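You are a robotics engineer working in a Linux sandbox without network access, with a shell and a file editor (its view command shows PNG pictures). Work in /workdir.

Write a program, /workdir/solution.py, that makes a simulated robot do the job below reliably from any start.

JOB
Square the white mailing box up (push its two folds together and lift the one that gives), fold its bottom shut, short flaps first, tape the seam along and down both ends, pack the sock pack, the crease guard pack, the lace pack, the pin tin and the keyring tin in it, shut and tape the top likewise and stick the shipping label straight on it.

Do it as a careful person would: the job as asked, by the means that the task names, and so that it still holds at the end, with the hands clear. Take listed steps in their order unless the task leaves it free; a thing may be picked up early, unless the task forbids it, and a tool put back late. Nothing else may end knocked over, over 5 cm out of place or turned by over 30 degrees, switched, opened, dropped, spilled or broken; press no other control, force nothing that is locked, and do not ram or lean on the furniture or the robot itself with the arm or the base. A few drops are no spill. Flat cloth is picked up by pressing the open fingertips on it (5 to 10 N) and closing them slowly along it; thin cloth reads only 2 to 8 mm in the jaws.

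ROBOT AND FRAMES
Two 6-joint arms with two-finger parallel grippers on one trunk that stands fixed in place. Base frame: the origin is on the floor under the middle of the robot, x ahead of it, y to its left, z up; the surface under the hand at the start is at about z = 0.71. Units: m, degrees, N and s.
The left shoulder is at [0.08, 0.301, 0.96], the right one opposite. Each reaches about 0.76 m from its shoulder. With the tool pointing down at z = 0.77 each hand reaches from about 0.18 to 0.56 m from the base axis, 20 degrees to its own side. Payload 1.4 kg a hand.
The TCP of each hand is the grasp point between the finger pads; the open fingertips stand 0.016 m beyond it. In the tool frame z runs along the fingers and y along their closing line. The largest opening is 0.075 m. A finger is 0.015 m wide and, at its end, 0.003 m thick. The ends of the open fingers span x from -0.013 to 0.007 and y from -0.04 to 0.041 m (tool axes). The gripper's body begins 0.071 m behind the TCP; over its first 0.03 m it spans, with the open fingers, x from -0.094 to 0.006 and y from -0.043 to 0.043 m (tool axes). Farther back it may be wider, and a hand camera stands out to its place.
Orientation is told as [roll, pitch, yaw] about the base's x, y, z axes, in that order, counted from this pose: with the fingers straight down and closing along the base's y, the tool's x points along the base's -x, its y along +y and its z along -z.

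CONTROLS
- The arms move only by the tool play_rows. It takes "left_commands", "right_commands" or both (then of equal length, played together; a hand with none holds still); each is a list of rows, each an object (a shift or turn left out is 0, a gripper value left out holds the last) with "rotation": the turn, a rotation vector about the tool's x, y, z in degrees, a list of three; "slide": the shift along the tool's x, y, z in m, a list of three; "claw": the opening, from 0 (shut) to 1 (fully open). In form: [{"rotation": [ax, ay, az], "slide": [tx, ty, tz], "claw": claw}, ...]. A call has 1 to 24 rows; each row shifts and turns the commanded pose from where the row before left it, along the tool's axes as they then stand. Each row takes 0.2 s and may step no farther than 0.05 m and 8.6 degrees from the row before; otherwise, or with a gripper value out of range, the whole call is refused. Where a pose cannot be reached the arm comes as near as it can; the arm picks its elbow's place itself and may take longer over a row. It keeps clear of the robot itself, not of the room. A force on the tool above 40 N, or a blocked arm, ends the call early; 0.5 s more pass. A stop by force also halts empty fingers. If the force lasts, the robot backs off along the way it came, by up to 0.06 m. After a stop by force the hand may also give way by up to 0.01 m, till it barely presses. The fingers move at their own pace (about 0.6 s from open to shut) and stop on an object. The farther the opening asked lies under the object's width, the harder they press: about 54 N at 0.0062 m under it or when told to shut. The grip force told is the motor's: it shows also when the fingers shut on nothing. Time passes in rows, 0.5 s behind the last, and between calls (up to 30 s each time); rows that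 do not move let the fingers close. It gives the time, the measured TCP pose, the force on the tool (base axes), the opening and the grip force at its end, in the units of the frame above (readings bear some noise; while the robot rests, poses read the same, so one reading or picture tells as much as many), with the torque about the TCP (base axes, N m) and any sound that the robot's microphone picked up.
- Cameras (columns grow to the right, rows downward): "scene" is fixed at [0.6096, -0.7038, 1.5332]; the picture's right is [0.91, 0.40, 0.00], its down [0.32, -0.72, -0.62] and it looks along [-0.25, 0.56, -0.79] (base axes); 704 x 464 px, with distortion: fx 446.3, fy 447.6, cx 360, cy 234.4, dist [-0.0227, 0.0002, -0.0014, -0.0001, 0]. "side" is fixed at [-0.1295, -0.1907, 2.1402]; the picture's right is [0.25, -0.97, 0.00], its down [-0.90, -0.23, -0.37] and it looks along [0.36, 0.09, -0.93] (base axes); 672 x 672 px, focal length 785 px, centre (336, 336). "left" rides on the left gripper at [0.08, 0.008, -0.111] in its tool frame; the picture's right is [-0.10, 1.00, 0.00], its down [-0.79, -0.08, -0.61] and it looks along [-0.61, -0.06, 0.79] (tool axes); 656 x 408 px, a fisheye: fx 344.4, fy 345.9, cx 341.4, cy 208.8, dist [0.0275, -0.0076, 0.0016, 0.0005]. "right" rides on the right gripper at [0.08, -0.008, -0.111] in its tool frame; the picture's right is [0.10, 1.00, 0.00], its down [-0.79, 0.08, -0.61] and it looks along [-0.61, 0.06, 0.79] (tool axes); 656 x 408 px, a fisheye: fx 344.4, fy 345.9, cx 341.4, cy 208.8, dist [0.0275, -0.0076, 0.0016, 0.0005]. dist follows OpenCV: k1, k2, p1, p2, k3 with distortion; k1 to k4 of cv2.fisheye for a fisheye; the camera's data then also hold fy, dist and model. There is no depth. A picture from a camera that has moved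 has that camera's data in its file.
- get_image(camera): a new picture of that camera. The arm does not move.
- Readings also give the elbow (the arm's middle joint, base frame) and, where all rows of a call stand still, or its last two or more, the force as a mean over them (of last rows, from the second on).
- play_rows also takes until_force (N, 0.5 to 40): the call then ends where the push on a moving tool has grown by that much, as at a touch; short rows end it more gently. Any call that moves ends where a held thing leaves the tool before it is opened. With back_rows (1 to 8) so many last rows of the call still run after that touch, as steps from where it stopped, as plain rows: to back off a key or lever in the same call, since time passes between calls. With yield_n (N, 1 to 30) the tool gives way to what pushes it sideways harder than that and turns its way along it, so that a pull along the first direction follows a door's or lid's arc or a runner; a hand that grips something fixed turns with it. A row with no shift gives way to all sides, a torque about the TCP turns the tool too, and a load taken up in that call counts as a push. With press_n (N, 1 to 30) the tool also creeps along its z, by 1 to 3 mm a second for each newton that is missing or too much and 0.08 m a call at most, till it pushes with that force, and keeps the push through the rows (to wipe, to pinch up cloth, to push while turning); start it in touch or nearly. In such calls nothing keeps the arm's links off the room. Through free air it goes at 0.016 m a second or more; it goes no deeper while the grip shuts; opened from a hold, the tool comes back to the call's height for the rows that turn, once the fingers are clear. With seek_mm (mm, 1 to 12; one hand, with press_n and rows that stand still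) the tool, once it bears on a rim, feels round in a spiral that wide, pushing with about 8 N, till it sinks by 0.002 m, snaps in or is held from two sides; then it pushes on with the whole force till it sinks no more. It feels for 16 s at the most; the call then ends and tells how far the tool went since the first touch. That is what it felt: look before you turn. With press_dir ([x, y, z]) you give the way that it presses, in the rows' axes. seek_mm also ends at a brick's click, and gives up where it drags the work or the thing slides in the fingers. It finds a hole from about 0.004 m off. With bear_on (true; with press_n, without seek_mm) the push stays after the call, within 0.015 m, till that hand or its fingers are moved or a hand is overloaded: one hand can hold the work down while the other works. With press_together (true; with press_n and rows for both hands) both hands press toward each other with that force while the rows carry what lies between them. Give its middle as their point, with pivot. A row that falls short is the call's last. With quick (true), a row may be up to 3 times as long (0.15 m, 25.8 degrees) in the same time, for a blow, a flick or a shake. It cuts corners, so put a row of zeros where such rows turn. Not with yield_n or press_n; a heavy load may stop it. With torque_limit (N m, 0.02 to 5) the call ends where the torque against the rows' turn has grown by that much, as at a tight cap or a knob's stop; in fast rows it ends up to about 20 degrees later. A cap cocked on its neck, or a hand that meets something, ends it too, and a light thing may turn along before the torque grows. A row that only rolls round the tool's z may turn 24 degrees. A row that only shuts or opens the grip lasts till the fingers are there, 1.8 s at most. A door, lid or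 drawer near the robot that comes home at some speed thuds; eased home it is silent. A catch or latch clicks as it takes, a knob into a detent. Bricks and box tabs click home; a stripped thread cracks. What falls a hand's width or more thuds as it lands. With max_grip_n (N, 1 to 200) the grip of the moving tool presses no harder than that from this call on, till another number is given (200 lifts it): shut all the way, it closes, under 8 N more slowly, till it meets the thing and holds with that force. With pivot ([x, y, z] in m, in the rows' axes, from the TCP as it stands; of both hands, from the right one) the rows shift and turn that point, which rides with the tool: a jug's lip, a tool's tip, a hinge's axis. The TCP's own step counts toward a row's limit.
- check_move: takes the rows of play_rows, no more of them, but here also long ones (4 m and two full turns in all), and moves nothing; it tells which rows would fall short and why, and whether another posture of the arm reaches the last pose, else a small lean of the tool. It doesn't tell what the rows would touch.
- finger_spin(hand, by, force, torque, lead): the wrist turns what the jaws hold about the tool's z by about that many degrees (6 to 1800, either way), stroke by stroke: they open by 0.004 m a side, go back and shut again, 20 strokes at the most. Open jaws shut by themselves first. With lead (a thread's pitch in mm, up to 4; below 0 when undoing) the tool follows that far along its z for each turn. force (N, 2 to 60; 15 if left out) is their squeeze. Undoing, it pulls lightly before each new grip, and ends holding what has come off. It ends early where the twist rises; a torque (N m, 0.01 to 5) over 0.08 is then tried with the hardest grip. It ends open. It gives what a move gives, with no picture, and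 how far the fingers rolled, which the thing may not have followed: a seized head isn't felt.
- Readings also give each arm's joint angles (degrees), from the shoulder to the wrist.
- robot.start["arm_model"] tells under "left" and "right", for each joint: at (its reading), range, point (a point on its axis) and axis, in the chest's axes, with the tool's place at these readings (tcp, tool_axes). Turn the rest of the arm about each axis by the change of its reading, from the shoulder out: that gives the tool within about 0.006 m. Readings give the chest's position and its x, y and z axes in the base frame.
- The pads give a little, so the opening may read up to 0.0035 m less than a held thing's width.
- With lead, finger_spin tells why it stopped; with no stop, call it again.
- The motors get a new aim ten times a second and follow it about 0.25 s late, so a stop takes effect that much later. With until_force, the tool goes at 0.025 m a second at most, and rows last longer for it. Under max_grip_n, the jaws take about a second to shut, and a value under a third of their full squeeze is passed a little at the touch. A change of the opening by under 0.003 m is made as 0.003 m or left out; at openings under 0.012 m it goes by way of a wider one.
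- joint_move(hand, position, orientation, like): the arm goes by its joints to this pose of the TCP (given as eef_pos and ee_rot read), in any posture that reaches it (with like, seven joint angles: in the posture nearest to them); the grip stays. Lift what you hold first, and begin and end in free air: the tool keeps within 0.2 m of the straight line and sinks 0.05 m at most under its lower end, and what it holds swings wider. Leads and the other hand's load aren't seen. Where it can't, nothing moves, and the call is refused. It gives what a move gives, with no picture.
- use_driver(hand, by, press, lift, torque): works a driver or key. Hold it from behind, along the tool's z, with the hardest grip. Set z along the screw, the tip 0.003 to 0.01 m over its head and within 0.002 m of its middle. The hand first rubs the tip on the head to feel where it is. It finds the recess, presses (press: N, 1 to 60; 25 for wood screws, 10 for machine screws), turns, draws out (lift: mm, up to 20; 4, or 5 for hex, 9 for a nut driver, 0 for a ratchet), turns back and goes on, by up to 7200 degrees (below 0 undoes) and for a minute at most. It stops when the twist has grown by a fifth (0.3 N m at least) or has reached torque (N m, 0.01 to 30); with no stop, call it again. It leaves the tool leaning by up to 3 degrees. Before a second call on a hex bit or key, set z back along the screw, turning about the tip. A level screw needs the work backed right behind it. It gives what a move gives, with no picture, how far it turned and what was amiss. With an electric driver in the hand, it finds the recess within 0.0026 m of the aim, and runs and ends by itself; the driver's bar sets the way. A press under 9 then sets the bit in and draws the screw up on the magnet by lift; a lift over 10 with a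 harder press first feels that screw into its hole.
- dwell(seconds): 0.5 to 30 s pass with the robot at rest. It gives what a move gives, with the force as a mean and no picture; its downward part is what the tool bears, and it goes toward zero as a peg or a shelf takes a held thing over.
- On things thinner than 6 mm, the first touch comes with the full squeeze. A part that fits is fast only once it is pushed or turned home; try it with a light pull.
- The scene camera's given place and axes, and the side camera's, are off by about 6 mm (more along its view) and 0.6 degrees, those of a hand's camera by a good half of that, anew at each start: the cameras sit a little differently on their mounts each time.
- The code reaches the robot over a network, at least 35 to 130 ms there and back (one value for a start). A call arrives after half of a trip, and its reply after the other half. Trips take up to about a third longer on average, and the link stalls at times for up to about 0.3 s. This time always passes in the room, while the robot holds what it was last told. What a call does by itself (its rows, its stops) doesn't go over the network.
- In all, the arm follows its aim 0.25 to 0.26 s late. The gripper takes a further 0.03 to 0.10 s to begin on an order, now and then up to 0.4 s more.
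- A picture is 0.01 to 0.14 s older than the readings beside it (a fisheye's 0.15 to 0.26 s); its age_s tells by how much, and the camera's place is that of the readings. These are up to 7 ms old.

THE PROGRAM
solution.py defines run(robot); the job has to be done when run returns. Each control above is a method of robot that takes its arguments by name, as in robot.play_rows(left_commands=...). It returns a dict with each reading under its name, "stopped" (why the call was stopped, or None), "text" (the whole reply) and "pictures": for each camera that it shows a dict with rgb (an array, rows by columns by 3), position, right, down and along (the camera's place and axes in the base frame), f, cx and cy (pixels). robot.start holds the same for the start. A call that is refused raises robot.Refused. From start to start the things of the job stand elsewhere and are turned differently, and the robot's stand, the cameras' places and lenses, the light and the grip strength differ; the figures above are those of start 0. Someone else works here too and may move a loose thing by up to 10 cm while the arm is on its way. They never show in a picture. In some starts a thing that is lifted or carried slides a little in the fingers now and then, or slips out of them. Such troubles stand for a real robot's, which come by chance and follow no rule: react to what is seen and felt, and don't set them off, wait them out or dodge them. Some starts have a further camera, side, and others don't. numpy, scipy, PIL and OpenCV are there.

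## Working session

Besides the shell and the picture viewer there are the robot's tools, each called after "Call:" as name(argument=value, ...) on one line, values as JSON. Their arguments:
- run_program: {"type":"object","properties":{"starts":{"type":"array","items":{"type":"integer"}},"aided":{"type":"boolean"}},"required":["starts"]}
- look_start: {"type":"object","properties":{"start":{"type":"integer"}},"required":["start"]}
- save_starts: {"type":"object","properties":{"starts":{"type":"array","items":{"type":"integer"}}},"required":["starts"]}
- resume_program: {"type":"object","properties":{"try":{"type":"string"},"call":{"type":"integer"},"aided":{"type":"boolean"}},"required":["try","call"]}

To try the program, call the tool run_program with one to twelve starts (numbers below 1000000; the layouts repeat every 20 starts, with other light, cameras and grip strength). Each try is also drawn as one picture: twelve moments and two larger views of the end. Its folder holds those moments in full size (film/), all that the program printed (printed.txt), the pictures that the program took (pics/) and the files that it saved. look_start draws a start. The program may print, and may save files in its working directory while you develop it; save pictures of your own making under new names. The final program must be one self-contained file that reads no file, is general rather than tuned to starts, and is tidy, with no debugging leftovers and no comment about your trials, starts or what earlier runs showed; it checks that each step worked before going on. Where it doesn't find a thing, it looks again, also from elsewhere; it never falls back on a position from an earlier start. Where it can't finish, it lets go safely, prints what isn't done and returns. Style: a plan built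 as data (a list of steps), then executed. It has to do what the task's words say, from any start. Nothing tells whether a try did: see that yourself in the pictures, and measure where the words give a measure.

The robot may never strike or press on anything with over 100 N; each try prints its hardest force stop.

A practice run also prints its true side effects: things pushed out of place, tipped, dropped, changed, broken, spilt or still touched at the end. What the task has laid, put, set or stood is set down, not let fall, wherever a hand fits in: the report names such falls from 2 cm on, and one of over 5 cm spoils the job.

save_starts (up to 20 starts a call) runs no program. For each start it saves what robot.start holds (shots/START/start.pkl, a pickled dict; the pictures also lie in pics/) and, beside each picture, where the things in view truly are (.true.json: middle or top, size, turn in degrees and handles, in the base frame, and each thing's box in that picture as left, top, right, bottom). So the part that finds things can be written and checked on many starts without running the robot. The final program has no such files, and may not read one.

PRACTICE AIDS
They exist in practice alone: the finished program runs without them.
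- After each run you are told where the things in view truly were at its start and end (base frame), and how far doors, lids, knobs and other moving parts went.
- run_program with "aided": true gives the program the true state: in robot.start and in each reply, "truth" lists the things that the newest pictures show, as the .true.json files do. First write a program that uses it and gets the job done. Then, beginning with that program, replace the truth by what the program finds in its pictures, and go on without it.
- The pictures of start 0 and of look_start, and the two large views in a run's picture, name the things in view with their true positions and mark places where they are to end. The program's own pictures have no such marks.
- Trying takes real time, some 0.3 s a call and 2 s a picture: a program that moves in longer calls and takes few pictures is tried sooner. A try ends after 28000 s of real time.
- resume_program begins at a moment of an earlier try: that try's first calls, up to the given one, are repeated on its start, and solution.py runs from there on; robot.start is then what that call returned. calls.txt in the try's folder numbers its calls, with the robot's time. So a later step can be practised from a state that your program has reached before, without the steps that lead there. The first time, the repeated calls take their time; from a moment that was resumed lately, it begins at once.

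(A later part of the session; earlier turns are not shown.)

```bash
cd /workdir; ls -la . src dev tools state 2>/dev/null | head -120
```

```text
.:
total 84
drwxr-xr-x 11 agent agent  4096 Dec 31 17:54 .
drwxr-xr-x 22 root  root   4096 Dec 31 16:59 ..
drwxr-xr-x  2 agent agent  4096 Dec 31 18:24 dev
drwxr-xr-x  2 agent agent  4096 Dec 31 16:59 pics
drwxr-xr-x 18 agent agent  4096 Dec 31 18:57 runs
drwxr-xr-x 22 agent agent  4096 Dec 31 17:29 shots
-rw-r--r--  1 agent agent 32689 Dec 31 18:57 solution.py
drwxr-xr-x  2 agent agent  4096 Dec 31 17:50 src
drwxr-xr-x  3 agent agent  4096 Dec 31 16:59 start0
drwxr-xr-x  2 agent agent  4096 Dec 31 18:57 state
drwxr-xr-x  2 agent agent  4096 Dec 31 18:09 tools
drwxr-xr-x  2 agent agent  4096 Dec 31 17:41 view

dev:
total 128
drwxr-xr-x  2 agent agent 4096 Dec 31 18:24 .
drwxr-xr-x 11 agent agent 4096 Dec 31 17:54 ..
-rw-r--r--  1 agent agent  530 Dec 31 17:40 a1.py
-rw-r--r--  1 agent agent  631 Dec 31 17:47 a10.py
-rw-r--r--  1 agent agent  729 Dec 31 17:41 a2.py
-rw-r--r--  1 agent agent  668 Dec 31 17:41 a3.py
-rw-r--r--  1 agent agent  836 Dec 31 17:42 a4.py
-rw-r--r--  1 agent agent 2146 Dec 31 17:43 a5.py
-rw-r--r--  1 agent agent  759 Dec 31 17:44 a6.py
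-rw-r--r--  1 agent agent 1850 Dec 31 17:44 a7.py
-rw-r--r--  1 agent agent 2773 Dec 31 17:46 a8.py
-rw-r--r--  1 agent agent 1676 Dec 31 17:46 a9.py
-rw-r--r--  1 agent agent 1614 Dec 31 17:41 cam.py
-rw-r--r--  1 agent agent 1327 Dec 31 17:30 e1.py
-rw-r--r--  1 agent agent 1272 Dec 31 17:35 e2.py
-rw-r--r--  1 agent agent  229 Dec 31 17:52 env.py
-rw-r--r--  1 agent agent 5794 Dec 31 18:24 hooks.py
-rw-r--r--  1 agent agent 2315 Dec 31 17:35 kin.py
-rw-r--r--  1 agent agent 1748 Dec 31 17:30 lib0.py
-rw-r--r--  1 agent agent 1996 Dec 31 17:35 lib1.py
-rw-r--r--  1 agent agent 1881 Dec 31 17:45 ortho.py
-rw-r--r--  1 agent agent 4465 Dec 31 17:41 sfm.py
-rw-r--r--  1 agent agent 1525 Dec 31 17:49 t1.py
-rw-r--r--  1 agent agent  525 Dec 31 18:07 t2.py
-rw-r--r--  1 agent agent 1152 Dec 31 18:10 t3.py
-rw-r--r--  1 agent agent 1173 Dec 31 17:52 x1.py
-rw-r--r--  1 agent agent 1587 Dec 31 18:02 x2.py
-rw-r--r--  1 agent agent 2557 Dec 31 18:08 x3.py
-rw-r--r--  1 agent agent 1338 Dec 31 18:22 x4.py
-rw-r--r--  1 agent agent  934 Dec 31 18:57 x5.py

src:
total 36
drwxr-xr-x  2 agent agent  4096 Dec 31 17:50 .
drwxr-xr-x 11 agent agent  4096 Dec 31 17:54 ..
-rw-r--r--  1 agent agent  7296 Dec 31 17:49 10_kinematics.py
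-rw-r--r--  1 agent agent 10759 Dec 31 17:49 20_cameras.py
-rw-r--r--  1 agent agent  7906 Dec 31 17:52 30_body.py

state:
total 1880
drwxr-xr-x  2 agent agent   4096 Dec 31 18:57 .
drwxr-xr-x 11 agent agent   4096 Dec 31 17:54 ..
-rw-r--r--  1 agent agent   3129 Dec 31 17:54 0.269_0.450_0.991_0.270_-0.451_0.992_t64.pkl
-rw-r--r--  1 agent agent   3173 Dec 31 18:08 0.292_0.076_0.976_0.289_-0.382_0.739_t116.pkl
-rw-r--r--  1 agent agent   3174 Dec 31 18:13 0.324_0.166_0.727_0.324_-0.264_0.733_t79.pkl
-rw-r--r--  1 agent agent  99672 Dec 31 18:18 1798741015_2283.log
-rw-r--r--  1 agent agent  93671 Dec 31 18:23 1798741370_2352.log
-rw-r--r--  1 agent agent  77264 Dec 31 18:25 1798741512_2417.log
-rw-r--r--  1 agent agent 765551 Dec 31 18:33 1798741605_2455.log
-rw-r--r--  1 agent agent 365248 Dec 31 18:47 1798742720_2617.log
-rw-r--r--  1 agent agent 458414 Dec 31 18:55 1798742957_2655.log
-rw-r--r--  1 agent agent  28096 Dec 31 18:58 1798743470_2695.log

tools:
total 24
drwxr-xr-x  2 agent agent 4096 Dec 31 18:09 .
drwxr-xr-x 11 agent agent 4096 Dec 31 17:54 ..
-rw-r--r--  1 agent agent  246 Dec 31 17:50 build.py
-rw-r--r--  1 agent agent  817 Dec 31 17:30 mont.py
-rwxr-xr-x  1 agent agent  193 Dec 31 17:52 p
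-rwxr-xr-x  1 agent agent  752 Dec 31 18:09 v
```

```bash
cd /workdir; cat src/10_kinematics.py src/20_cameras.py
```

```text
import numpy as np
import cv2
import scipy.sparse as sparse
from scipy.optimize import least_squares
from scipy.sparse.csgraph import connected_components
from scipy.spatial.transform import Rotation

cv2.setNumThreads(1)

# ---------------------------------------------------------------- geometry (m, degrees)

TABLE = 0.71
X, Y, Z = np.eye(3)
HANDS = ('left', 'right')
SIDE = {'left': 1.0, 'right': -1.0}
OTHER = {'left': 'right', 'right': 'left'}


class Failed(Exception):
    """A step did not reach its aim."""


def vec(*values):
    return np.array(values, float)


def unit(v):
    return v / np.linalg.norm(v, axis=-1, keepdims=True)


def sin(angle):
    return np.sin(np.radians(angle))


def cos(angle):
    return np.cos(np.radians(angle))


def heading(v):
    return np.degrees(np.arctan2(v[1], v[0]))


def wrap(angle, period=360.0):
    return (angle + period / 2) % period - period / 2


def rx(a):
    c, s = cos(a), sin(a)
    return np.array([[1, 0, 0], [0, c, -s], [0, s, c]])


def ry(a):
    c, s = cos(a), sin(a)
    return np.array([[c, 0, s], [0, 1, 0], [-s, 0, c]])


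def rz(a):
    c, s = cos(a), sin(a)
    return np.array([[c, -s, 0], [s, c, 0], [0, 0, 1]])


def turn(rotation_vector):
    return cv2.Rodrigues(np.radians(np.asarray(rotation_vector, float)))[0]


def turn_vector(R):
    return Rotation.from_matrix(R).as_rotvec(degrees=True)


def cross(a, b):
    return a[..., [1, 2, 0]] * b[..., [2, 0, 1]] - a[..., [2, 0, 1]] * b[..., [1, 2, 0]]


class Pose:
    """A place p and axes R; `a @ b` chains poses, `a(points)` carries points."""

    def __init__(self, p=(0, 0, 0), R=np.eye(3)):
        self.p, self.R = np.array(p, float), R

    def __matmul__(self, other):
        return Pose(self.p + self.R @ other.p, self.R @ other.R)

    def __call__(self, points):
        return np.asarray(points) @ self.R.T + self.p

    def inverse(self):
        return Pose(-self.p @ self.R, self.R.T)

    def shifted(self, by):
        return Pose(self.p + by, self.R)

    def turned(self, R, about):
        return Pose(about + R @ (self.p - about), R @ self.R)

    def toward(self, other, share):
        return Pose(self.p + share * (other.p - self.p), self.R @ turn(share * turn_vector(self.R.T @ other.R)))

    def gap(self, other):
        angle = np.degrees(np.arccos(np.clip((np.sum(self.R * other.R) - 1) / 2, -1, 1)))
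        return np.linalg.norm(self.p - other.p), angle


def tool_axes(roll=0.0, pitch=0.0, yaw=0.0):
    return rz(yaw) @ ry(pitch) @ rx(roll) @ np.diag([-1.0, 1.0, -1.0])


def axes_from(z, x):
    """Tool axes with the fingers along z and the camera on the side of x."""
    z = unit(np.asarray(z, float))
    y = unit(cross(z, np.asarray(x, float)))
    return np.column_stack([cross(y, z), y, z])


# ---------------------------------------------------------------- the arms

JOINT_LOW = vec(-148, -88, 16, -87, 3, -117)
JOINT_HIGH = vec(173, 118, 174, 87, 177, 117)
STIFFNESS = np.radians(vec(80, 80, 80, 10, 10, 10))
DEAD_BAND = vec(0.25, 0.95, 0.85, 0.7, 0.8, 0.55)
FLEX = vec(0.03, 0.05, 0.03, 0.47, 0.7, 0.5)
BACKLASH = vec(0.16, 0.05, 0.02, 0.02, 0.08, 0.05)
FLANGE_TO_TCP = vec(0.1663, 0, -0.044)
FLANGE_TO_TOOL = np.array([[0, 0, 1.0], [0, 1, 0], [-1, 0, 0]])


def shoulder(hand):
    return vec(0.06, 0.3 * SIDE[hand], 0.96)


def chain(hand, q):
    """The tool's pose, and a point on each joint's axis and that axis."""
    s = SIDE[hand]
    base = rz(-s * q[0])
    upper = base @ ry(q[1])
    fore = base @ ry(q[1] + q[2] - 90)
    wrist = base @ ry(q[1] + q[2] + q[3] - 90)
    neck = wrist @ rz(s * (q[4] - 90))
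    flange = neck @ rx(-s * q[5])
    points = np.cumsum([shoulder(hand), 0.02 * base[:, 0], 0.264 * upper[:, 2], fore @ [0.245, 0, 0.06],
                        0.074 * wrist[:, 0], np.zeros(3)], axis=0)
    axes = np.array([-s * Z, base[:, 1], base[:, 1], base[:, 1], s * wrist[:, 2], -s * neck[:, 0]])
    return Pose(points[5] + flange @ FLANGE_TO_TCP, flange @ FLANGE_TO_TOOL), points, axes


def forward(hand, q):
    return chain(hand, q)[0]


def inverse(hand, pose):
    """Joint angles for a tool pose; out of reach they lie beyond the joints' limits."""
    s = SIDE[hand]
    flange = pose.R @ FLANGE_TO_TOOL.T
    centre = pose.p - flange @ FLANGE_TO_TCP - shoulder(hand)
    yaw = heading(centre)
    M = rz(-yaw) @ flange
    swing = np.degrees(np.arcsin(np.clip(M[1, 0], -1, 1)))
    pitch = wrap(heading((M[0, 0], -M[2, 0])) - 60) + 60
    out = np.hypot(centre[0], centre[1]) - 0.02 - 0.074 * cos(pitch)
    up = centre[2] + 0.074 * sin(pitch)
    upper, fore = 0.264, np.hypot(0.245, 0.06)
    c = (out ** 2 + up ** 2 - upper ** 2 - fore ** 2) / (2 * upper * fore)
    bend = np.degrees(np.arccos(max(c, -1)) if c <= 1 else -np.arccosh(c))
    lean = heading((up, out)) - heading((upper + fore * cos(bend), fore * sin(bend)))
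    elbow = bend + heading((0.245, 0.06))
    return vec(-s * yaw, lean, elbow, pitch - lean - elbow + 90, 90 + s * swing, -s * heading((M[1, 1], -M[1, 2])))


def joint_margin(q):
    return min(np.min(q - JOINT_LOW), np.min(JOINT_HIGH - q))


def joint_torques(hand, q, forces):
    """Torques of forces (base axes) at points (tool axes) about the six joints."""
    tool, points, axes = chain(hand, q)
    return sum((np.sum(cross(tool(at) - points, force) * axes, axis=1) for at, force in forces), np.zeros(6))


def own_weight_torques(hand, q):
    tool, points, axes = chain(hand, q)
    centres = np.vstack([(points[1:4] + points[2:5]) / 2, points[4] + 0.04 * tool.R[:, 2], tool((-0.029, 0, -0.09))])
    weights = np.triu(np.ones((6, 6)))[:, 1:] * vec(11.8, 9.8, 3.9, 3.4, 5.9)
    levers = weights @ centres - weights.sum(axis=1)[:, None] * points
    return np.sum(cross(levers, -Z) * axes, axis=1)


class Arm:
    """What is known of one arm: its calibration, its readings, its last command and its load."""

    def __init__(self, hand, reply):
        self.hand = hand
        self.offsets = np.zeros(6)
        self.base = Pose()
        self.mount = None
        self.carried = []
        self.pushing = []
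        self.trim = np.zeros(6)
        self.slide = np.zeros(6)
        self.read(reply)
        self.aim = self.reading
        self.goal = self.q

    def read(self, reply):
        self.reading = Pose(reply[self.hand + '_eef_pos'], tool_axes(*reply[self.hand + '_ee_rot']))
        self.q = np.delete(np.array(reply[self.hand + '_joint angles'], float), 2)
        self.width = reply[self.hand + '_width']
        self.force = np.array(reply[self.hand + '_ft_force'])

    def load(self, q):
        """Joint torques from what the hand carries and from what it pushes on."""
        return joint_torques(self.hand, q, self.carried + [(at, -force) for at, force in self.pushing])

    def sag(self, q):
        return FLEX * (own_weight_torques(self.hand, q) + self.load(q))

    def link_angles(self):
        return self.q + self.sag(self.q) - BACKLASH * self.slide

    def pose_at(self, q):
        return self.base @ forward(self.hand, q + self.offsets + self.sag(q))

    @property
    def pose(self):
        return self.base @ forward(self.hand, self.link_angles() + self.offsets)

    def solve(self, pose):
        q = inverse(self.hand, self.base.inverse() @ pose) - self.offsets
        return q - self.sag(q)


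# ---------------------------------------------------------------- cameras

GRIPPER_OUTLINE = {
    'left': [(238, 160), (256, 170), (260, 330), (415, 315), (410, 160), (426, 145), (500, 215), (575, 305),
             (540, 408), (140, 408), (108, 315), (170, 240)],
    'right': [(255, 145), (272, 160), (268, 305), (410, 322), (408, 170), (424, 165), (490, 230), (552, 315),
              (530, 408), (150, 408), (112, 305), (180, 225)]}


class View:
    """A picture with its camera's lens and pose."""

    def __init__(self, name, data):
        self.name = name
        self.rgb = np.ascontiguousarray(data['rgb'])
        u, _, vt = np.linalg.svd(np.column_stack([data['right'], data['down'], data['along']]))
        self.pose = Pose(data['position'], u @ vt)
        self.focal = vec(data['f'], data.get('fy', data['f']))
        self.centre = vec(data['cx'], data['cy'])
        self.dist = np.array(data.get('dist', np.zeros(5)), float)
        self.fisheye = data.get('model') == 'fisheye'
        self.size = vec(*self.rgb.shape[1::-1])

    def pixels(self, local):
        x, y, z = local[..., 0], local[..., 1], local[..., 2]
        k = self.dist
        if self.fisheye:
            r = np.hypot(x, y) + 1e-9
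            t = np.arctan2(r, z)
            t2 = np.minimum(t * t, 2.5)
            gain = t * (1 + t2 * (k[0] + t2 * (k[1] + t2 * (k[2] + t2 * k[3])))) / r
            u, v = x * gain, y * gain
        else:
            z = np.maximum(z, 1e-3)
            x, y = x / z, y / z
            r2 = np.minimum(x * x + y * y, 2.5)
            gain = 1 + r2 * (k[0] + r2 * (k[1] + r2 * k[4]))
            u = x * gain + 2 * k[2] * x * y + k[3] * (r2 + 2 * x * x)
            v = y * gain + k[2] * (r2 + 2 * y * y) + 2 * k[3] * x * y
        return np.stack([u, v], axis=-1) * self.focal + self.centre

    def project(self, points):
        return self.pixels((np.asarray(points) - self.pose.p) @ self.pose.R)

    def bearings(self, pixels):
        """Unit rays through pixels, in the camera's axes."""
        want = (np.asarray(pixels, float) - self.centre) / self.focal
        guess = want.copy()
        for _ in range(8):
            r = np.linalg.norm(guess, axis=-1, keepdims=True) + 1e-9
            rays = np.concatenate([guess * np.sin(r) / r, np.cos(r)] if self.fisheye else [guess, np.ones_like(r)], axis=-1)
            guess = guess + want - (self.pixels(rays) - self.centre) / self.focal
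        return unit(rays)

    def on_level(self, pixels, height):
        rays = self.bearings(pixels) @ self.pose.R.T
        return self.pose.p + rays * ((height - self.pose.p[2]) / rays[..., 2:])

    def open_mask(self):
        """255 where the camera's own gripper does not cover the picture."""
        mask = np.full(self.rgb.shape[:2], 255, np.uint8)
        if self.name in GRIPPER_OUTLINE:
            cv2.fillPoly(mask, [np.array(GRIPPER_OUTLINE[self.name], np.int32)], 0)
        return mask


def sample(image, pixels):
    """Bilinear values of an image at an array of pixels; zero outside it."""
    flat = np.asarray(pixels, np.float32).reshape(-1, 2)
    padded = np.concatenate([flat, np.zeros((-len(flat) % 256 or 256, 2), np.float32)]).reshape(-1, 256, 2)
    values = cv2.remap(image, np.clip(padded, -9, 9999), None, cv2.INTER_LINEAR)
    return values.reshape((-1,) + image.shape[2:])[:len(flat)].reshape(np.shape(pixels)[:-1] + image.shape[2:])


# ---------------------------------------------------------------- self-calibration from pictures of the room

# Per arm: joint offsets, camera shift and turn on its mount, base shift and tilt.
ARM_SPREAD = vec(0.7, 0.4, 0.5, 2, 2, 2, 0.004, 0.004, 0.004, 0.25, 0.25, 0.25, 0.01, 0.003, 0.003, 0.15, 0.3)
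ARM_TYPICAL = vec(0, 0.3, 0.2, *np.zeros(13), -0.85)


def features(view):
    grey = cv2.cvtColor(view.rgb, cv2.COLOR_RGB2GRAY)
    grey = (255 * (grey / 255.0) ** 0.7).astype(np.uint8)
    points, marks = cv2.SIFT_create(1000, contrastThreshold=0.02).detectAndCompute(grey, view.open_mask())
    if len(points) < 2:
        return np.zeros((0, 3)), np.zeros((0, 128), np.float32)
    return view.bearings(np.array([p.pt for p in points]) - 0.25), np.sqrt(marks / marks.sum(axis=1, keepdims=True))


def match(a, b, pose_a, pose_b):
    """Indices of features of two pictures that show the same points."""
    nothing = np.zeros(0, int), np.zeros(0, int)
    if min(len(a[0]), len(b[0])) < 12:
        return nothing
    alike = a[1] @ b[1].T
    i, j = np.arange(len(alike)), alike.argmax(axis=1)
    best, mutual = alike[i, j], alike.argmax(axis=0)[j] == i
    alike[i, j] = 0
    normals = unit(cross(pose_b.p - pose_a.p, a[0] @ pose_a.R.T) + 1e-9)
    keep = mutual & (1 - best < 0.64 * (1 - alike.max(axis=1)))
    keep &= np.abs(np.sum(normals * (b[0][j] @ pose_b.R.T), axis=1)) < 0.2
    i, j = i[keep], j[keep]
    if len(i) < 12:
        return nothing
    _, good = cv2.findEssentialMat(a[0][i, :2] / a[0][i, 2:], b[0][j, :2] / b[0][j, 2:], np.eye(3), cv2.RANSAC, 0.99, 0.004, 200)
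    if good is None or good.sum() < 10:
        return nothing
    return i[good.ravel() > 0], j[good.ravel() > 0]


def link_features(views):
    """For each sighting of a point seen three times or more: its picture, its point and its bearing."""
    found = [features(view) for view in views]
    first = np.cumsum([0] + [len(f[0]) for f in found])
    pairs = [np.array(match(found[a], found[b], views[a].pose, views[b].pose)) + [[first[a]], [first[b]]]
             for a in range(len(views)) for b in range(a)]
    i, j = np.hstack(pairs)
    point = connected_components(sparse.coo_matrix((np.ones(len(i)), (i, j)), shape=(first[-1],) * 2), directed=False)[1]
    picture = np.repeat(np.arange(len(views)), np.diff(first))
    keep = np.bincount(point)[point] >= 3
    return picture[keep], np.unique(point[keep], return_inverse=True)[1], np.vstack([f[0] for f in found])[keep]


def skew(v):
    return np.swapaxes(cross(v[:, None, :], np.eye(3)[None]), 1, 2)


def totals(index, values):
    out = np.zeros((index.max() + 1,) + values.shape[1:])
    np.add.at(out, index, values)
    return out


def bundle_adjust(model, count, picture, point, bearing):
    """Fit `count` parameters to the sightings. model(x) gives camera places, axes and further residuals."""
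    x = np.zeros(count)
    places, axes, _ = model(x)
    rays = np.einsum('nij,nj->ni', axes[picture], bearing)
    across = np.eye(3) - rays[:, :, None] * rays[:, None, :]
    world = np.linalg.solve(totals(point, across + 1e-5 * np.eye(3)), totals(
        point, np.einsum('nij,nj->ni', across, places[picture]) + 1e-5 * (places[picture] + rays))[..., None])[..., 0]
    rows = np.broadcast_to(picture[:, None, None] * 6 + np.arange(6)[:, None], (len(point), 6, 3)).ravel()
    columns = np.broadcast_to(point[:, None, None] * 3 + np.arange(3), (len(point), 6, 3)).ravel()
    shape = (6 * len(places), 3 * len(world))
    for step in range(20):
        places, axes, extra = model(x)
        if step % 5 == 0:
            nudged = [model(x + 1e-3 * e) for e in np.eye(count)]
            slope = np.column_stack([np.hstack([p - places, np.radians(turn_vector(R @ axes.transpose(0, 2, 1)))]).ravel()
                                     for p, R, _ in nudged]) / 1e-3
            extra_slope = np.column_stack([e - extra for _, _, e in nudged]) / 1e-3
        offset = world[point] - places[picture]
        distance = np.linalg.norm(offset, axis=1)
        toward = offset / distance[:, None]
        rays = np.einsum('nij,nj->ni', axes[picture], bearing)
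        miss = (toward - rays) * 345
        size = np.linalg.norm(miss, axis=1)
        scale = max(1.0, 30 * 0.7 ** step)
        root = (0.5 / np.hypot(scale, size))[:, None, None]
        by_point = root * (np.eye(3) - toward[:, :, None] * toward[:, None, :]) * (345 / distance)[:, None, None]
        by_camera = np.concatenate([-by_point, root * skew(rays) * 345], axis=2).transpose(0, 2, 1)
        miss = root * miss[..., None]
        normal = totals(point, by_point @ by_point)
        normal += np.eye(3) * (1 + np.trace(normal, axis1=1, axis2=2) * (1e-3 if step < 8 else 1e-5))[:, None, None]
        freedom = np.linalg.inv(normal)
        pull = totals(point, by_point @ miss)
        coupling = by_camera @ by_point
        W = sparse.csr_matrix((coupling.ravel(), (rows, columns)), shape)
        reduced = sparse.csr_matrix(((coupling @ freedom[point]).ravel(), (rows, columns)), shape)
        own, drive = np.zeros((len(places), 6, 6)), np.zeros((len(places), 6, 1))
        np.add.at(own, picture, by_camera @ by_camera.transpose(0, 2, 1))
        np.add.at(drive, picture, by_camera @ miss)
        S = (sparse.block_diag(list(own)) - reduced @ W.T).toarray()
        change = -np.linalg.solve(slope.T @ S @ slope + extra_slope.T @ extra_slope,
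                                  slope.T @ (drive.ravel() - reduced @ pull.ravel()) + extra_slope.T @ extra)
        world -= (freedom @ (pull + (W.T @ (slope @ change)).reshape(-1, 3, 1)))[..., 0]
        x += change
    return x, size < 2, world


def calibrate(arms, shots):
    """Fit both arms' offsets, bases and camera mounts to `shots`: (view, link angles, pose read) each."""
    views = [view for view, _, _ in shots]
    told = {}
    for hand in HANDS:
        mounts = [reading.inverse() @ view.pose for view, _, reading in shots if view.name == hand]
        told[hand] = Pose(np.mean([m.p for m in mounts], axis=0), Rotation.from_matrix([m.R for m in mounts]).mean().as_matrix())

    def unpack(x):
        parts = {}
        for hand, v in zip(HANDS, x.reshape(2, -1) * ARM_SPREAD + ARM_TYPICAL):
            base = Pose().turned(turn((*v[15:], 0)), shoulder(hand)).shifted(v[12:15])
            parts[hand] = v[:6], base, Pose(told[hand].p + v[6:9], turn(v[9:12]) @ told[hand].R)
        return parts

    def model(x):
        parts = unpack(x)
        tools = [parts[view.name][1] @ forward(view.name, q + parts[view.name][0]) for view, q, _ in shots]
        cameras = [tool @ parts[view.name][2] for tool, view in zip(tools, views)]
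        astray = [(tool.p - reading.p) / 0.01 for tool, (_, _, reading) in zip(tools, shots)]
        return np.array([c.p for c in cameras]), np.array([c.R for c in cameras]), np.concatenate([x, *astray])

    picture, point, bearing = link_features(views)
    if len(picture) < 300:
        raise Failed('the hand cameras show too little to calibrate the arms')
    x, fits, _ = bundle_adjust(model, 2 * len(ARM_SPREAD), picture, point, bearing)
    for hand, (offsets, base, mount) in unpack(x).items():
        arms[hand].offsets, arms[hand].base, arms[hand].mount = offsets, base, mount
    for view, place, axes in zip(views, *model(x)[:2]):
        view.pose = Pose(place, axes)
    return fits
```

```bash
cd /workdir; cat src/30_body.py dev/hooks.py dev/env.py dev/x4.py dev/x5.py tools/build.py
```

```text
# ---------------------------------------------------------------- moving and looking

def straight(start, end, step=0.03, swing=6.0):
    """Poses along a straight line, without the first."""
    distance, angle = start.gap(end)
    count = max(1, int(np.ceil(max(distance / step, angle / swing))))
    return [start.toward(end, i / count) for i in range(1, count + 1)]


def stretched(path, count):
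    """A path of joint angles spread over `count` rows, without its first point."""
    path = np.array(path)
    at = np.linspace(0, len(path) - 1, count + 1)[1:]
    return np.column_stack([np.interp(at, np.arange(len(path)), column) for column in path.T])


class Body:
    """Both arms and all cameras. Poses given to it are true poses; it allows for friction and load."""

    def __init__(self, robot):
        self.robot = robot
        self.arms = {hand: Arm(hand, robot.start) for hand in HANDS}
        self.fixed = {name: View(name, data).pose for name, data in robot.start['pictures'].items() if name not in HANDS}
        self.interrupted = None

    def call(self, control, **arguments):
        reply = getattr(self.robot, control)(**arguments)
        for arm in self.arms.values():
            arm.read(reply)
        return reply

    def pose(self, hand):
        return self.arms[hand].pose

    def goal(self, hand):
        return self.arms[hand].pose_at(self.arms[hand].goal)

    def commands(self, hand, goals):
        """Motor angles that bring the joints to `goals`, one after the other."""
        arm, out = self.arms[hand], []
        for q in goals:
            arm.slide = np.clip(arm.slide + (q - arm.goal) / 0.3, -1, 1)
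            arm.goal = q
            out.append(np.clip(q + DEAD_BAND * arm.slide - arm.load(q) / STIFFNESS + arm.trim, JOINT_LOW, JOINT_HIGH))
        return out

    def play(self, goals, claw=None, rest=0, **options):
        """Run joint goals, a row each, on one or both arms. False if the robot cut the move short."""
        count = max(len(path) for path in goals.values())
        aims = {}
        for hand, path in goals.items():
            path = stretched([self.arms[hand].goal, *path], count)
            aims[hand] = [self.arms[hand].aim] + [forward(hand, q) for q in self.commands(hand, path)]
        rows = {hand: [] for hand in goals}
        for i in range(count):
            gaps = [a[i].gap(a[i + 1]) for a in aims.values()]
            parts = max(1, *(int(np.ceil(max(distance / 0.048, angle / 8.4))) for distance, angle in gaps))
            for hand, a in aims.items():
                between = [a[i].toward(a[i + 1], k / parts) for k in range(parts)] + [a[i + 1]]
                for before, after in zip(between, between[1:]):
                    change = before.inverse() @ after
                    rows[hand].append({'slide': change.p.tolist(), 'rotation': turn_vector(change.R).tolist()})
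        for hand in goals:
            rows[hand] += [{} for _ in range(rest)]
            self.arms[hand].aim = aims[hand][-1]
            if claw is not None:
                rows[hand][0]['claw'] = float(np.clip(claw / 0.075, 0, 1))
        for first in range(0, len(rows[hand]), 24):
            reply = self.call('play_rows', **{h + '_commands': r[first:first + 24] for h, r in rows.items()}, **options)
            short = [f'{key}: {value}' for key, value in reply.items() if 'out of reach' in key or 'short' in key]
            if reply['stopped'] or short:
                self.interrupted = reply['stopped'] or short[0]
                for hand in goals:
                    self.take_up(hand)
                return False
        return True

    def take_up(self, hand):
        """Make the robot's commanded pose known again after it changed it by itself."""
        arm = self.arms[hand]
        reply = self.call('dwell', seconds=0.5)
        arm.aim, arm.goal, arm.trim, arm.slide = arm.reading, arm.q, np.zeros(6), np.zeros(6)
        try:
            self.call('joint_move', hand=hand, position=list(reply[hand + '_eef_pos']),
                      orientation=list(reply[hand + '_ee_rot']), like=list(reply[hand + '_joint angles']))
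        except self.robot.Refused:
            pass

    def joint_path(self, hand, poses):
        goals = [self.arms[hand].solve(pose) for pose in poses]
        if min(joint_margin(q) for q in goals) < -1.5:
            raise Failed(f'the {hand} hand cannot reach where it has to go')
        return goals

    def follow(self, paths, **options):
        """Run tool poses, a row each."""
        return self.play({hand: self.joint_path(hand, poses) for hand, poses in paths.items()}, **options)

    def move(self, targets, step=0.03, swing=6.0, **options):
        """Straight lines to the targets."""
        return self.follow({hand: straight(self.goal(hand), pose, step, swing) for hand, pose in targets.items()}, **options)

    def swing(self, targets, **options):
        """To the targets with every joint turning evenly."""
        paths = {}
        for hand, pose in targets.items():
            start, end = self.arms[hand].goal, self.joint_path(hand, [pose])[0]
            paths[hand] = stretched([start, end], max(1, int(np.ceil(np.max(np.abs(end - start) / vec(5, 4, 4, 7, 7, 7))))))
        return self.play(paths, **options)

    def settle(self, hands, within=0.0015, tries=4):
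        """Correct the commands until the joints stand at their goals. True if they do."""
        self.play({hand: [self.arms[hand].goal] for hand in hands}, rest=1)
        for _ in range(tries):
            off = {}
            for hand in hands:
                arm = self.arms[hand]
                distance, angle = forward(hand, arm.goal).gap(arm.reading)
                if distance > within or angle > 400 * within:
                    miss = np.clip(arm.goal - arm.q, -6, 6)
                    fix = np.abs(miss) > 0.15
                    arm.trim = arm.trim + 0.85 * miss * fix
                    arm.slide = np.where(fix, np.sign(miss), arm.slide)
                    off[hand] = [arm.goal]
            if not off:
                return True
            self.play(off, rest=2)
        return False

    def grip(self, hands, width, force=200):
        self.play({hand: [self.arms[hand].goal] for hand in hands}, claw=width, rest=4, max_grip_n=force)

    def look(self, name):
        view = View(name, self.robot.get_image(camera=name)['pictures'][name])
        if name in self.fixed:
            view.pose = self.fixed[name]
        elif self.arms[name].mount is not None:
            view.pose = self.pose(name) @ self.arms[name].mount
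        return view


def placed(hand, x, y, z, roll=0.0, pitch=0.0, yaw=0.0):
    """A pose given for the left hand, mirrored for the right one."""
    s = SIDE[hand]
    return Pose((x, s * y, z), tool_axes(s * roll, pitch, s * yaw))


OUTER_VIEWS = [(0.30, 0.42, 0.98, 0, 0, 0), (0.38, 0.44, 0.91, 0, 10, -55), (0.30, 0.32, 0.92, -40, -15, -30),
               (0.39, 0.36, 0.90, 10, 8, 25), (0.33, 0.36, 1.08, 0, -45, -25)]
INNER_VIEWS = [(0.30, 0.10, 0.98, 0, 0, 0), (0.33, 0.05, 0.91, -5, 0, -85), (0.33, 0.24, 0.98, 35, -25, 10),
               (0.35, 0.10, 0.90, 5, 0, 35), (0.30, 0.12, 0.95, -35, -10, 10)]
REST = (0.27, 0.45, 0.99, 0, -5, -15)


def survey(body):
    """Photograph the table from many postures and calibrate the arms by it. Gives the pictures."""
    shots = []
    body.swing({hand: placed(hand, *REST) for hand in HANDS}, claw=0.075)
    for inner in HANDS:
        for near, far in zip(INNER_VIEWS, OUTER_VIEWS):
            body.swing({inner: placed(inner, *near), OTHER[inner]: placed(OTHER[inner], *far)}, rest=5)
            for hand, arm in body.arms.items():
                shots.append((body.look(hand), arm.link_angles(), arm.reading))
        body.swing({hand: placed(hand, *REST) for hand in HANDS})
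    calibrate(body.arms, shots)
    return [view for view, _, _ in shots]

# ================= DEV ONLY
import os,sys,pickle,time,glob,json,traceback
np.set_printoptions(precision=3,suppress=True,linewidth=200)
_G=globals()
class _P(pickle.Pickler):
    def persistent_id(s,o):
        if isinstance(o,type) and _G.get(o.__name__) is o and o.__module__==_P.__module__: return o.__name__
class _U(pickle.Unpickler):
    def persistent_load(s,n): return _G[n]
def pdump(o,f):
    with open(f,'wb') as h: _P(h).dump(o)
def pload(f):
    with open(f,'rb') as h: return _U(h).load()
class Spy:
    def __init__(s,robot):
        s.r=robot; s.start=robot.start; s.Refused=robot.Refused; s.last=robot.start; s.truth={}; s.n=0; s.note(robot.start); s.body=None; s.extra={}
        s.log='/workdir/state/%d_%d.log'%(time.time(),os.getpid())
    def __reduce__(s): return (dict,())
    def note(s,r):
        for t in r.get('truth') or []: s.truth[t['name'].replace('white mailing ','')]=t
    def __getattr__(s,name):
        f=getattr(s.r,name)
        def g(**kw):
            r=f(**kw); s.note(r); s.n+=1
            if 'time' in r:
                s.last=r
                if s.body is not None: s.dump()
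            ex={k:v for k,v in r.items() if not(k.endswith(('_eef_pos','_ee_rot','_ft_force','_ft_torque','_width','_grip_force','_joint angles','_elbow','_mean force')) or k in('stopped','text','time','truth','pictures','chest position','chest axes','taken') or 'allow a turn' in k or k=='stops so far')}
            if ex or r.get('stopped'): print('  !!',s.n,r.get('time'),name,ex,r.get('stopped'))
            return r
        return g
    def dump(s):
        import io
        b=io.BytesIO(); _P(b).dump((s.body,s.extra)); r=s.last
        with open(s.log,'ab') as h: pickle.dump((np.r_[r['left_eef_pos'],r['right_eef_pos']],r['time'],s.n,b.getvalue()),h)
def mark(body,tag): print('== MARK',tag,'call',body.robot.n,'time',body.robot.last['time'],flush=True)
def load_state(spy):
    import io
    best=None; here=np.r_[spy.start['left_eef_pos'],spy.start['right_eef_pos']]
    for f in sorted(glob.glob('/workdir/state/*.log'))[::-1][:60]:
        with open(f,'rb') as h:
            while True:
                try: p,t,n,b=pickle.load(h)
                except Exception: break
                d=np.abs(p-here).max()+abs(t-spy.start['time'])*1e-3
                if best is None or d<=best[0]-(0 if best[3]==f else 1e-9): best=(d,n,b,f)
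        if best and best[0]<3e-4: break
    if best is None or best[0]>0.003: body,extra,n=pload(glob.glob('/workdir/state/*_t64.pkl')[0])[0],{},41; assert abs(spy.start['time']-64)<1,best and best[0]
    else: body,extra=_U(io.BytesIO(best[2])).load(); n=best[1]
    body.robot=spy; spy.n=n; spy.body=body; spy.extra=extra
    for a in body.arms.values(): a.read(spy.start)
    print('== RESUMED',n); return body,extra
def tell(body,tag='',hands=HANDS):
    for h in hands:
        a=body.arms[h]; g=body.goal(h); p=a.pose
        print('  ',tag,h[0],'at',p.p,'err mm',((p.p-g.p)*1000).round(1),'deg',turn_vector(p.R@g.R.T).round(1),'dq',(a.q-a.goal).round(1),'F',a.force,'w',a.width)
def box_truth(body,tag=''):
    T=body.robot.truth; b=T.get('box',{}); g=lambda n:'%.0f'%T['box '+n]['now'] if 'box '+n in T else '?'
    print(' ',tag,'| box',b.get('centre'),b.get('yaw'),b.get('tilt'),'sq',g('right wall'),*[e[0].upper()+':'+','.join(g(f'{w} {e} flap') for w in('left','right','front','back')) for e in('bottom','top')])
def gaze(body,hand,target,dist,az,el,px=(330,110),rolls=range(-180,180,15)):
    """tool pose that puts target at pixel px, camera at dist from target in direction az/el"""
    arm=body.arms[hand]; d=vec(cos(az)*cos(el),sin(az)*cos(el),sin(el)); c=np.array(target)+dist*d
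    b=(np.array(px)-[341,209])/345.; r=np.linalg.norm(b); ray=arm.mount.R@np.r_[b*np.sin(r)/r,np.cos(r)]
    A=axes_from(ray,X); best=None
    for ro in rolls:
        R=turn(-d*ro)@axes_from(-d,-Z if el<80 else -X)@A.T
        P=Pose(c-R@arm.mount.p,R); m=joint_margin(arm.solve(P))
        low=min(P((0,y,0.016))[2] for y in(-.04,.04)); low=min(low,*(P((-0.094,y,-0.071))[2] for y in(-.04,.04)))
        if low<0.80: m-=100
        if best is None or m>best[0]: best=(m,P,ro)
    return best
def crop(v,c,half=60,s=5,g=0.7,step=10):
    x0,y0=int(c[0]-half),int(c[1]-half)
    M=np.array([[s,0,-x0*s],[0,s,-y0*s]],float)
    im=cv2.warpAffine(cv2.cvtColor(v.rgb,cv2.COLOR_RGB2BGR),M,(2*half*s,2*half*s),flags=cv2.INTER_CUBIC); im=(255*(im/255.)**g).astype(np.uint8)
    for k in range(-(-x0//step)*step,x0+2*half,step): cv2.line(im,((k-x0)*s,0),((k-x0)*s,6),(0,255,255)); k%(2*step) or cv2.putText(im,str(k),((k-x0)*s-12,18),0,0.4,(0,255,255))
    for k in range(-(-y0//step)*step,y0+2*half,step): cv2.line(im,(0,(k-y0)*s),(6,(k-y0)*s),(0,255,255)); k%(2*step) or cv2.putText(im,str(k),(8,(k-y0)*s+4),0,0.4,(0,255,255))
    return im,(lambda p:tuple(np.round((np.array(p)-[x0,y0])*s).astype(int).tolist()))
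def tri(obs):
    A=np.zeros((3,3));b=np.zeros(3)
    for v,px in obs:
        r=v.pose.R@v.bearings(np.array(px,float)); P=np.eye(3)-np.outer(r,r); A+=P; b+=P@v.pose.p
    p=np.linalg.solve(A,b); return p,[np.linalg.norm(v.project(p)-px).round(1) for v,px in obs]
class Film(list):
    def __init__(s,body): s.body=body
    def __call__(s,n,tag=''):
        b=s.body; v=b.look(n); v.tag=tag; v.hands={h:b.pose(h) for h in HANDS}; v.truth=dict(b.robot.truth); s.append(v); pdump(list(s),'views.pkl'); return v
TIP=vec(-0.003,0,0.016)
def tip_at(p,R): return Pose(np.array(p)-R@TIP,R)
def est_force(body,h):
    a=body.arms[h]; tool,pts,ax=chain(h,a.q); J=cross(ax,tool(TIP)-pts); tau=(inverse(h,a.aim)-a.q)*STIFFNESS; w=1/(DEAD_BAND*STIFFNESS)
    return np.linalg.lstsq(J*w[:,None],tau*w,rcond=None)[0]
def tips(body): return ' '.join('%s %s F%s'%(h[0],body.pose(h)(TIP),est_force(body,h).round(1)) for h in HANDS)
import glob,os
os.environ['OPENBLAS_NUM_THREADS']='1'
for _f in sorted(glob.glob('/workdir/src/*.py'))+['/workdir/dev/hooks.py']: exec(compile(open(_f).read(),_f,'exec'))
sys.path.insert(0,'/workdir/tools')
from mont import mont
def run(robot):
    spy=Spy(robot); body,extra=load_state(spy); snap=Film(body); L,R=body.arms['left'],body.arms['right']
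    RL,RR=tool_axes(-28,0,0),tool_axes(0,0,0); x=0.325
    snap('scene')
    body.swing({'left':tip_at((x,0.168,0.82),RL),'right':tip_at((x,-0.272,0.82),RR)},claw=0)
    body.move({'left':tip_at((x,0.168,0.735),RL),'right':tip_at((x,-0.270,0.735),RR)}); body.settle(HANDS)
    body.move({'left':tip_at((x,0.166,0.712),RL),'right':tip_at((x,-0.268,0.712),RR)},step=0.008,rest=2); print(tips(body))
    body.move({'left':tip_at((x,0.158,0.712),RL),'right':tip_at((x,-0.260,0.712),RR)},step=0.004,rest=2); print(tips(body))
    mark(body,'at folds')
    def go(th,F,down=0):
        yl=np.interp(th,(0,20,80),(0.158,0.158,0.11)); l=vec(x,yl,0.712)
        p=l+vec(0,-0.249-0.17*cos(th),0.170*sin(th)); d=unit(l-p)
        L.pushing=[(TIP,-F*d[1]*Y-1*Z)]; R.pushing=[(TIP,F*d-down*Z)]
        body.move({'left':tip_at(l,tool_axes(-np.interp(th,(20,90),(28,55)),0,0)),'right':tip_at(p,tool_axes(-np.interp(th,(30,110),(0,15)),0,0))},step=0.006,swing=2,rest=2); box_truth(body,'th %d F %.0f %s'%(th,F,tips(body)))
    for th,F in ((0,5),(0,10),(4,10),(4,13),(4,16),(8,14),(15,12),(25,10),(40,7),(60,5),(80,4),(90,3),(105,3),(115,3)): go(th,F)
    snap('scene'); go(100,0); go(85,0)
    snap('scene'); mark(body,'squared')
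def run(robot):
    spy=Spy(robot); body,extra=load_state(spy); snap=Film(body); L,R=body.arms['left'],body.arms['right']
    x=0.325; snap('scene')
    def go(h,F,tl,tr,rest=1):
        l=vec(x,0.158,0.712); p=l+vec(0,-np.sqrt(0.418**2-h*h),h); d=unit(l-p)
        L.pushing=[(TIP,-F*d[1]*Y)]; R.pushing=[(TIP,F*d)]
        body.move({'left':tip_at(l,tool_axes(-tl,0,0)),'right':tip_at(p,tool_axes(tr,0,0))},step=0.006,swing=2,rest=rest); return '%.1f'%spy.truth['box right wall']['now']
    go(0,6,25,0); go(0.03,6,25,0); go(0.03,12,25,0)
    for n in (12,20,30,30):
        r=body.call('play_rows',left_commands=[{}]*15,right_commands=[{}]*15,press_n=n,press_together=True)
        box_truth(body,'%d %s %s %s'%(n,r['left_ft_force'],r['right_ft_force'],tips(body))); print(L.q,R.q,r['time'])
    r=body.call('dwell',seconds=1);  box_truth(body,'%d %s %s %s'%(n,r['left_ft_force'],r['right_ft_force'],tips(body)))
    snap('scene')
import sys,glob
parts=[open(f).read() for f in sorted(glob.glob('/workdir/src/*.py'))]
for f in sys.argv[1:]: parts.append(open('/workdir/dev/'+f).read())
open('/workdir/solution.py','w').write(''.join(parts)); compile(''.join(parts),'s','exec')
```

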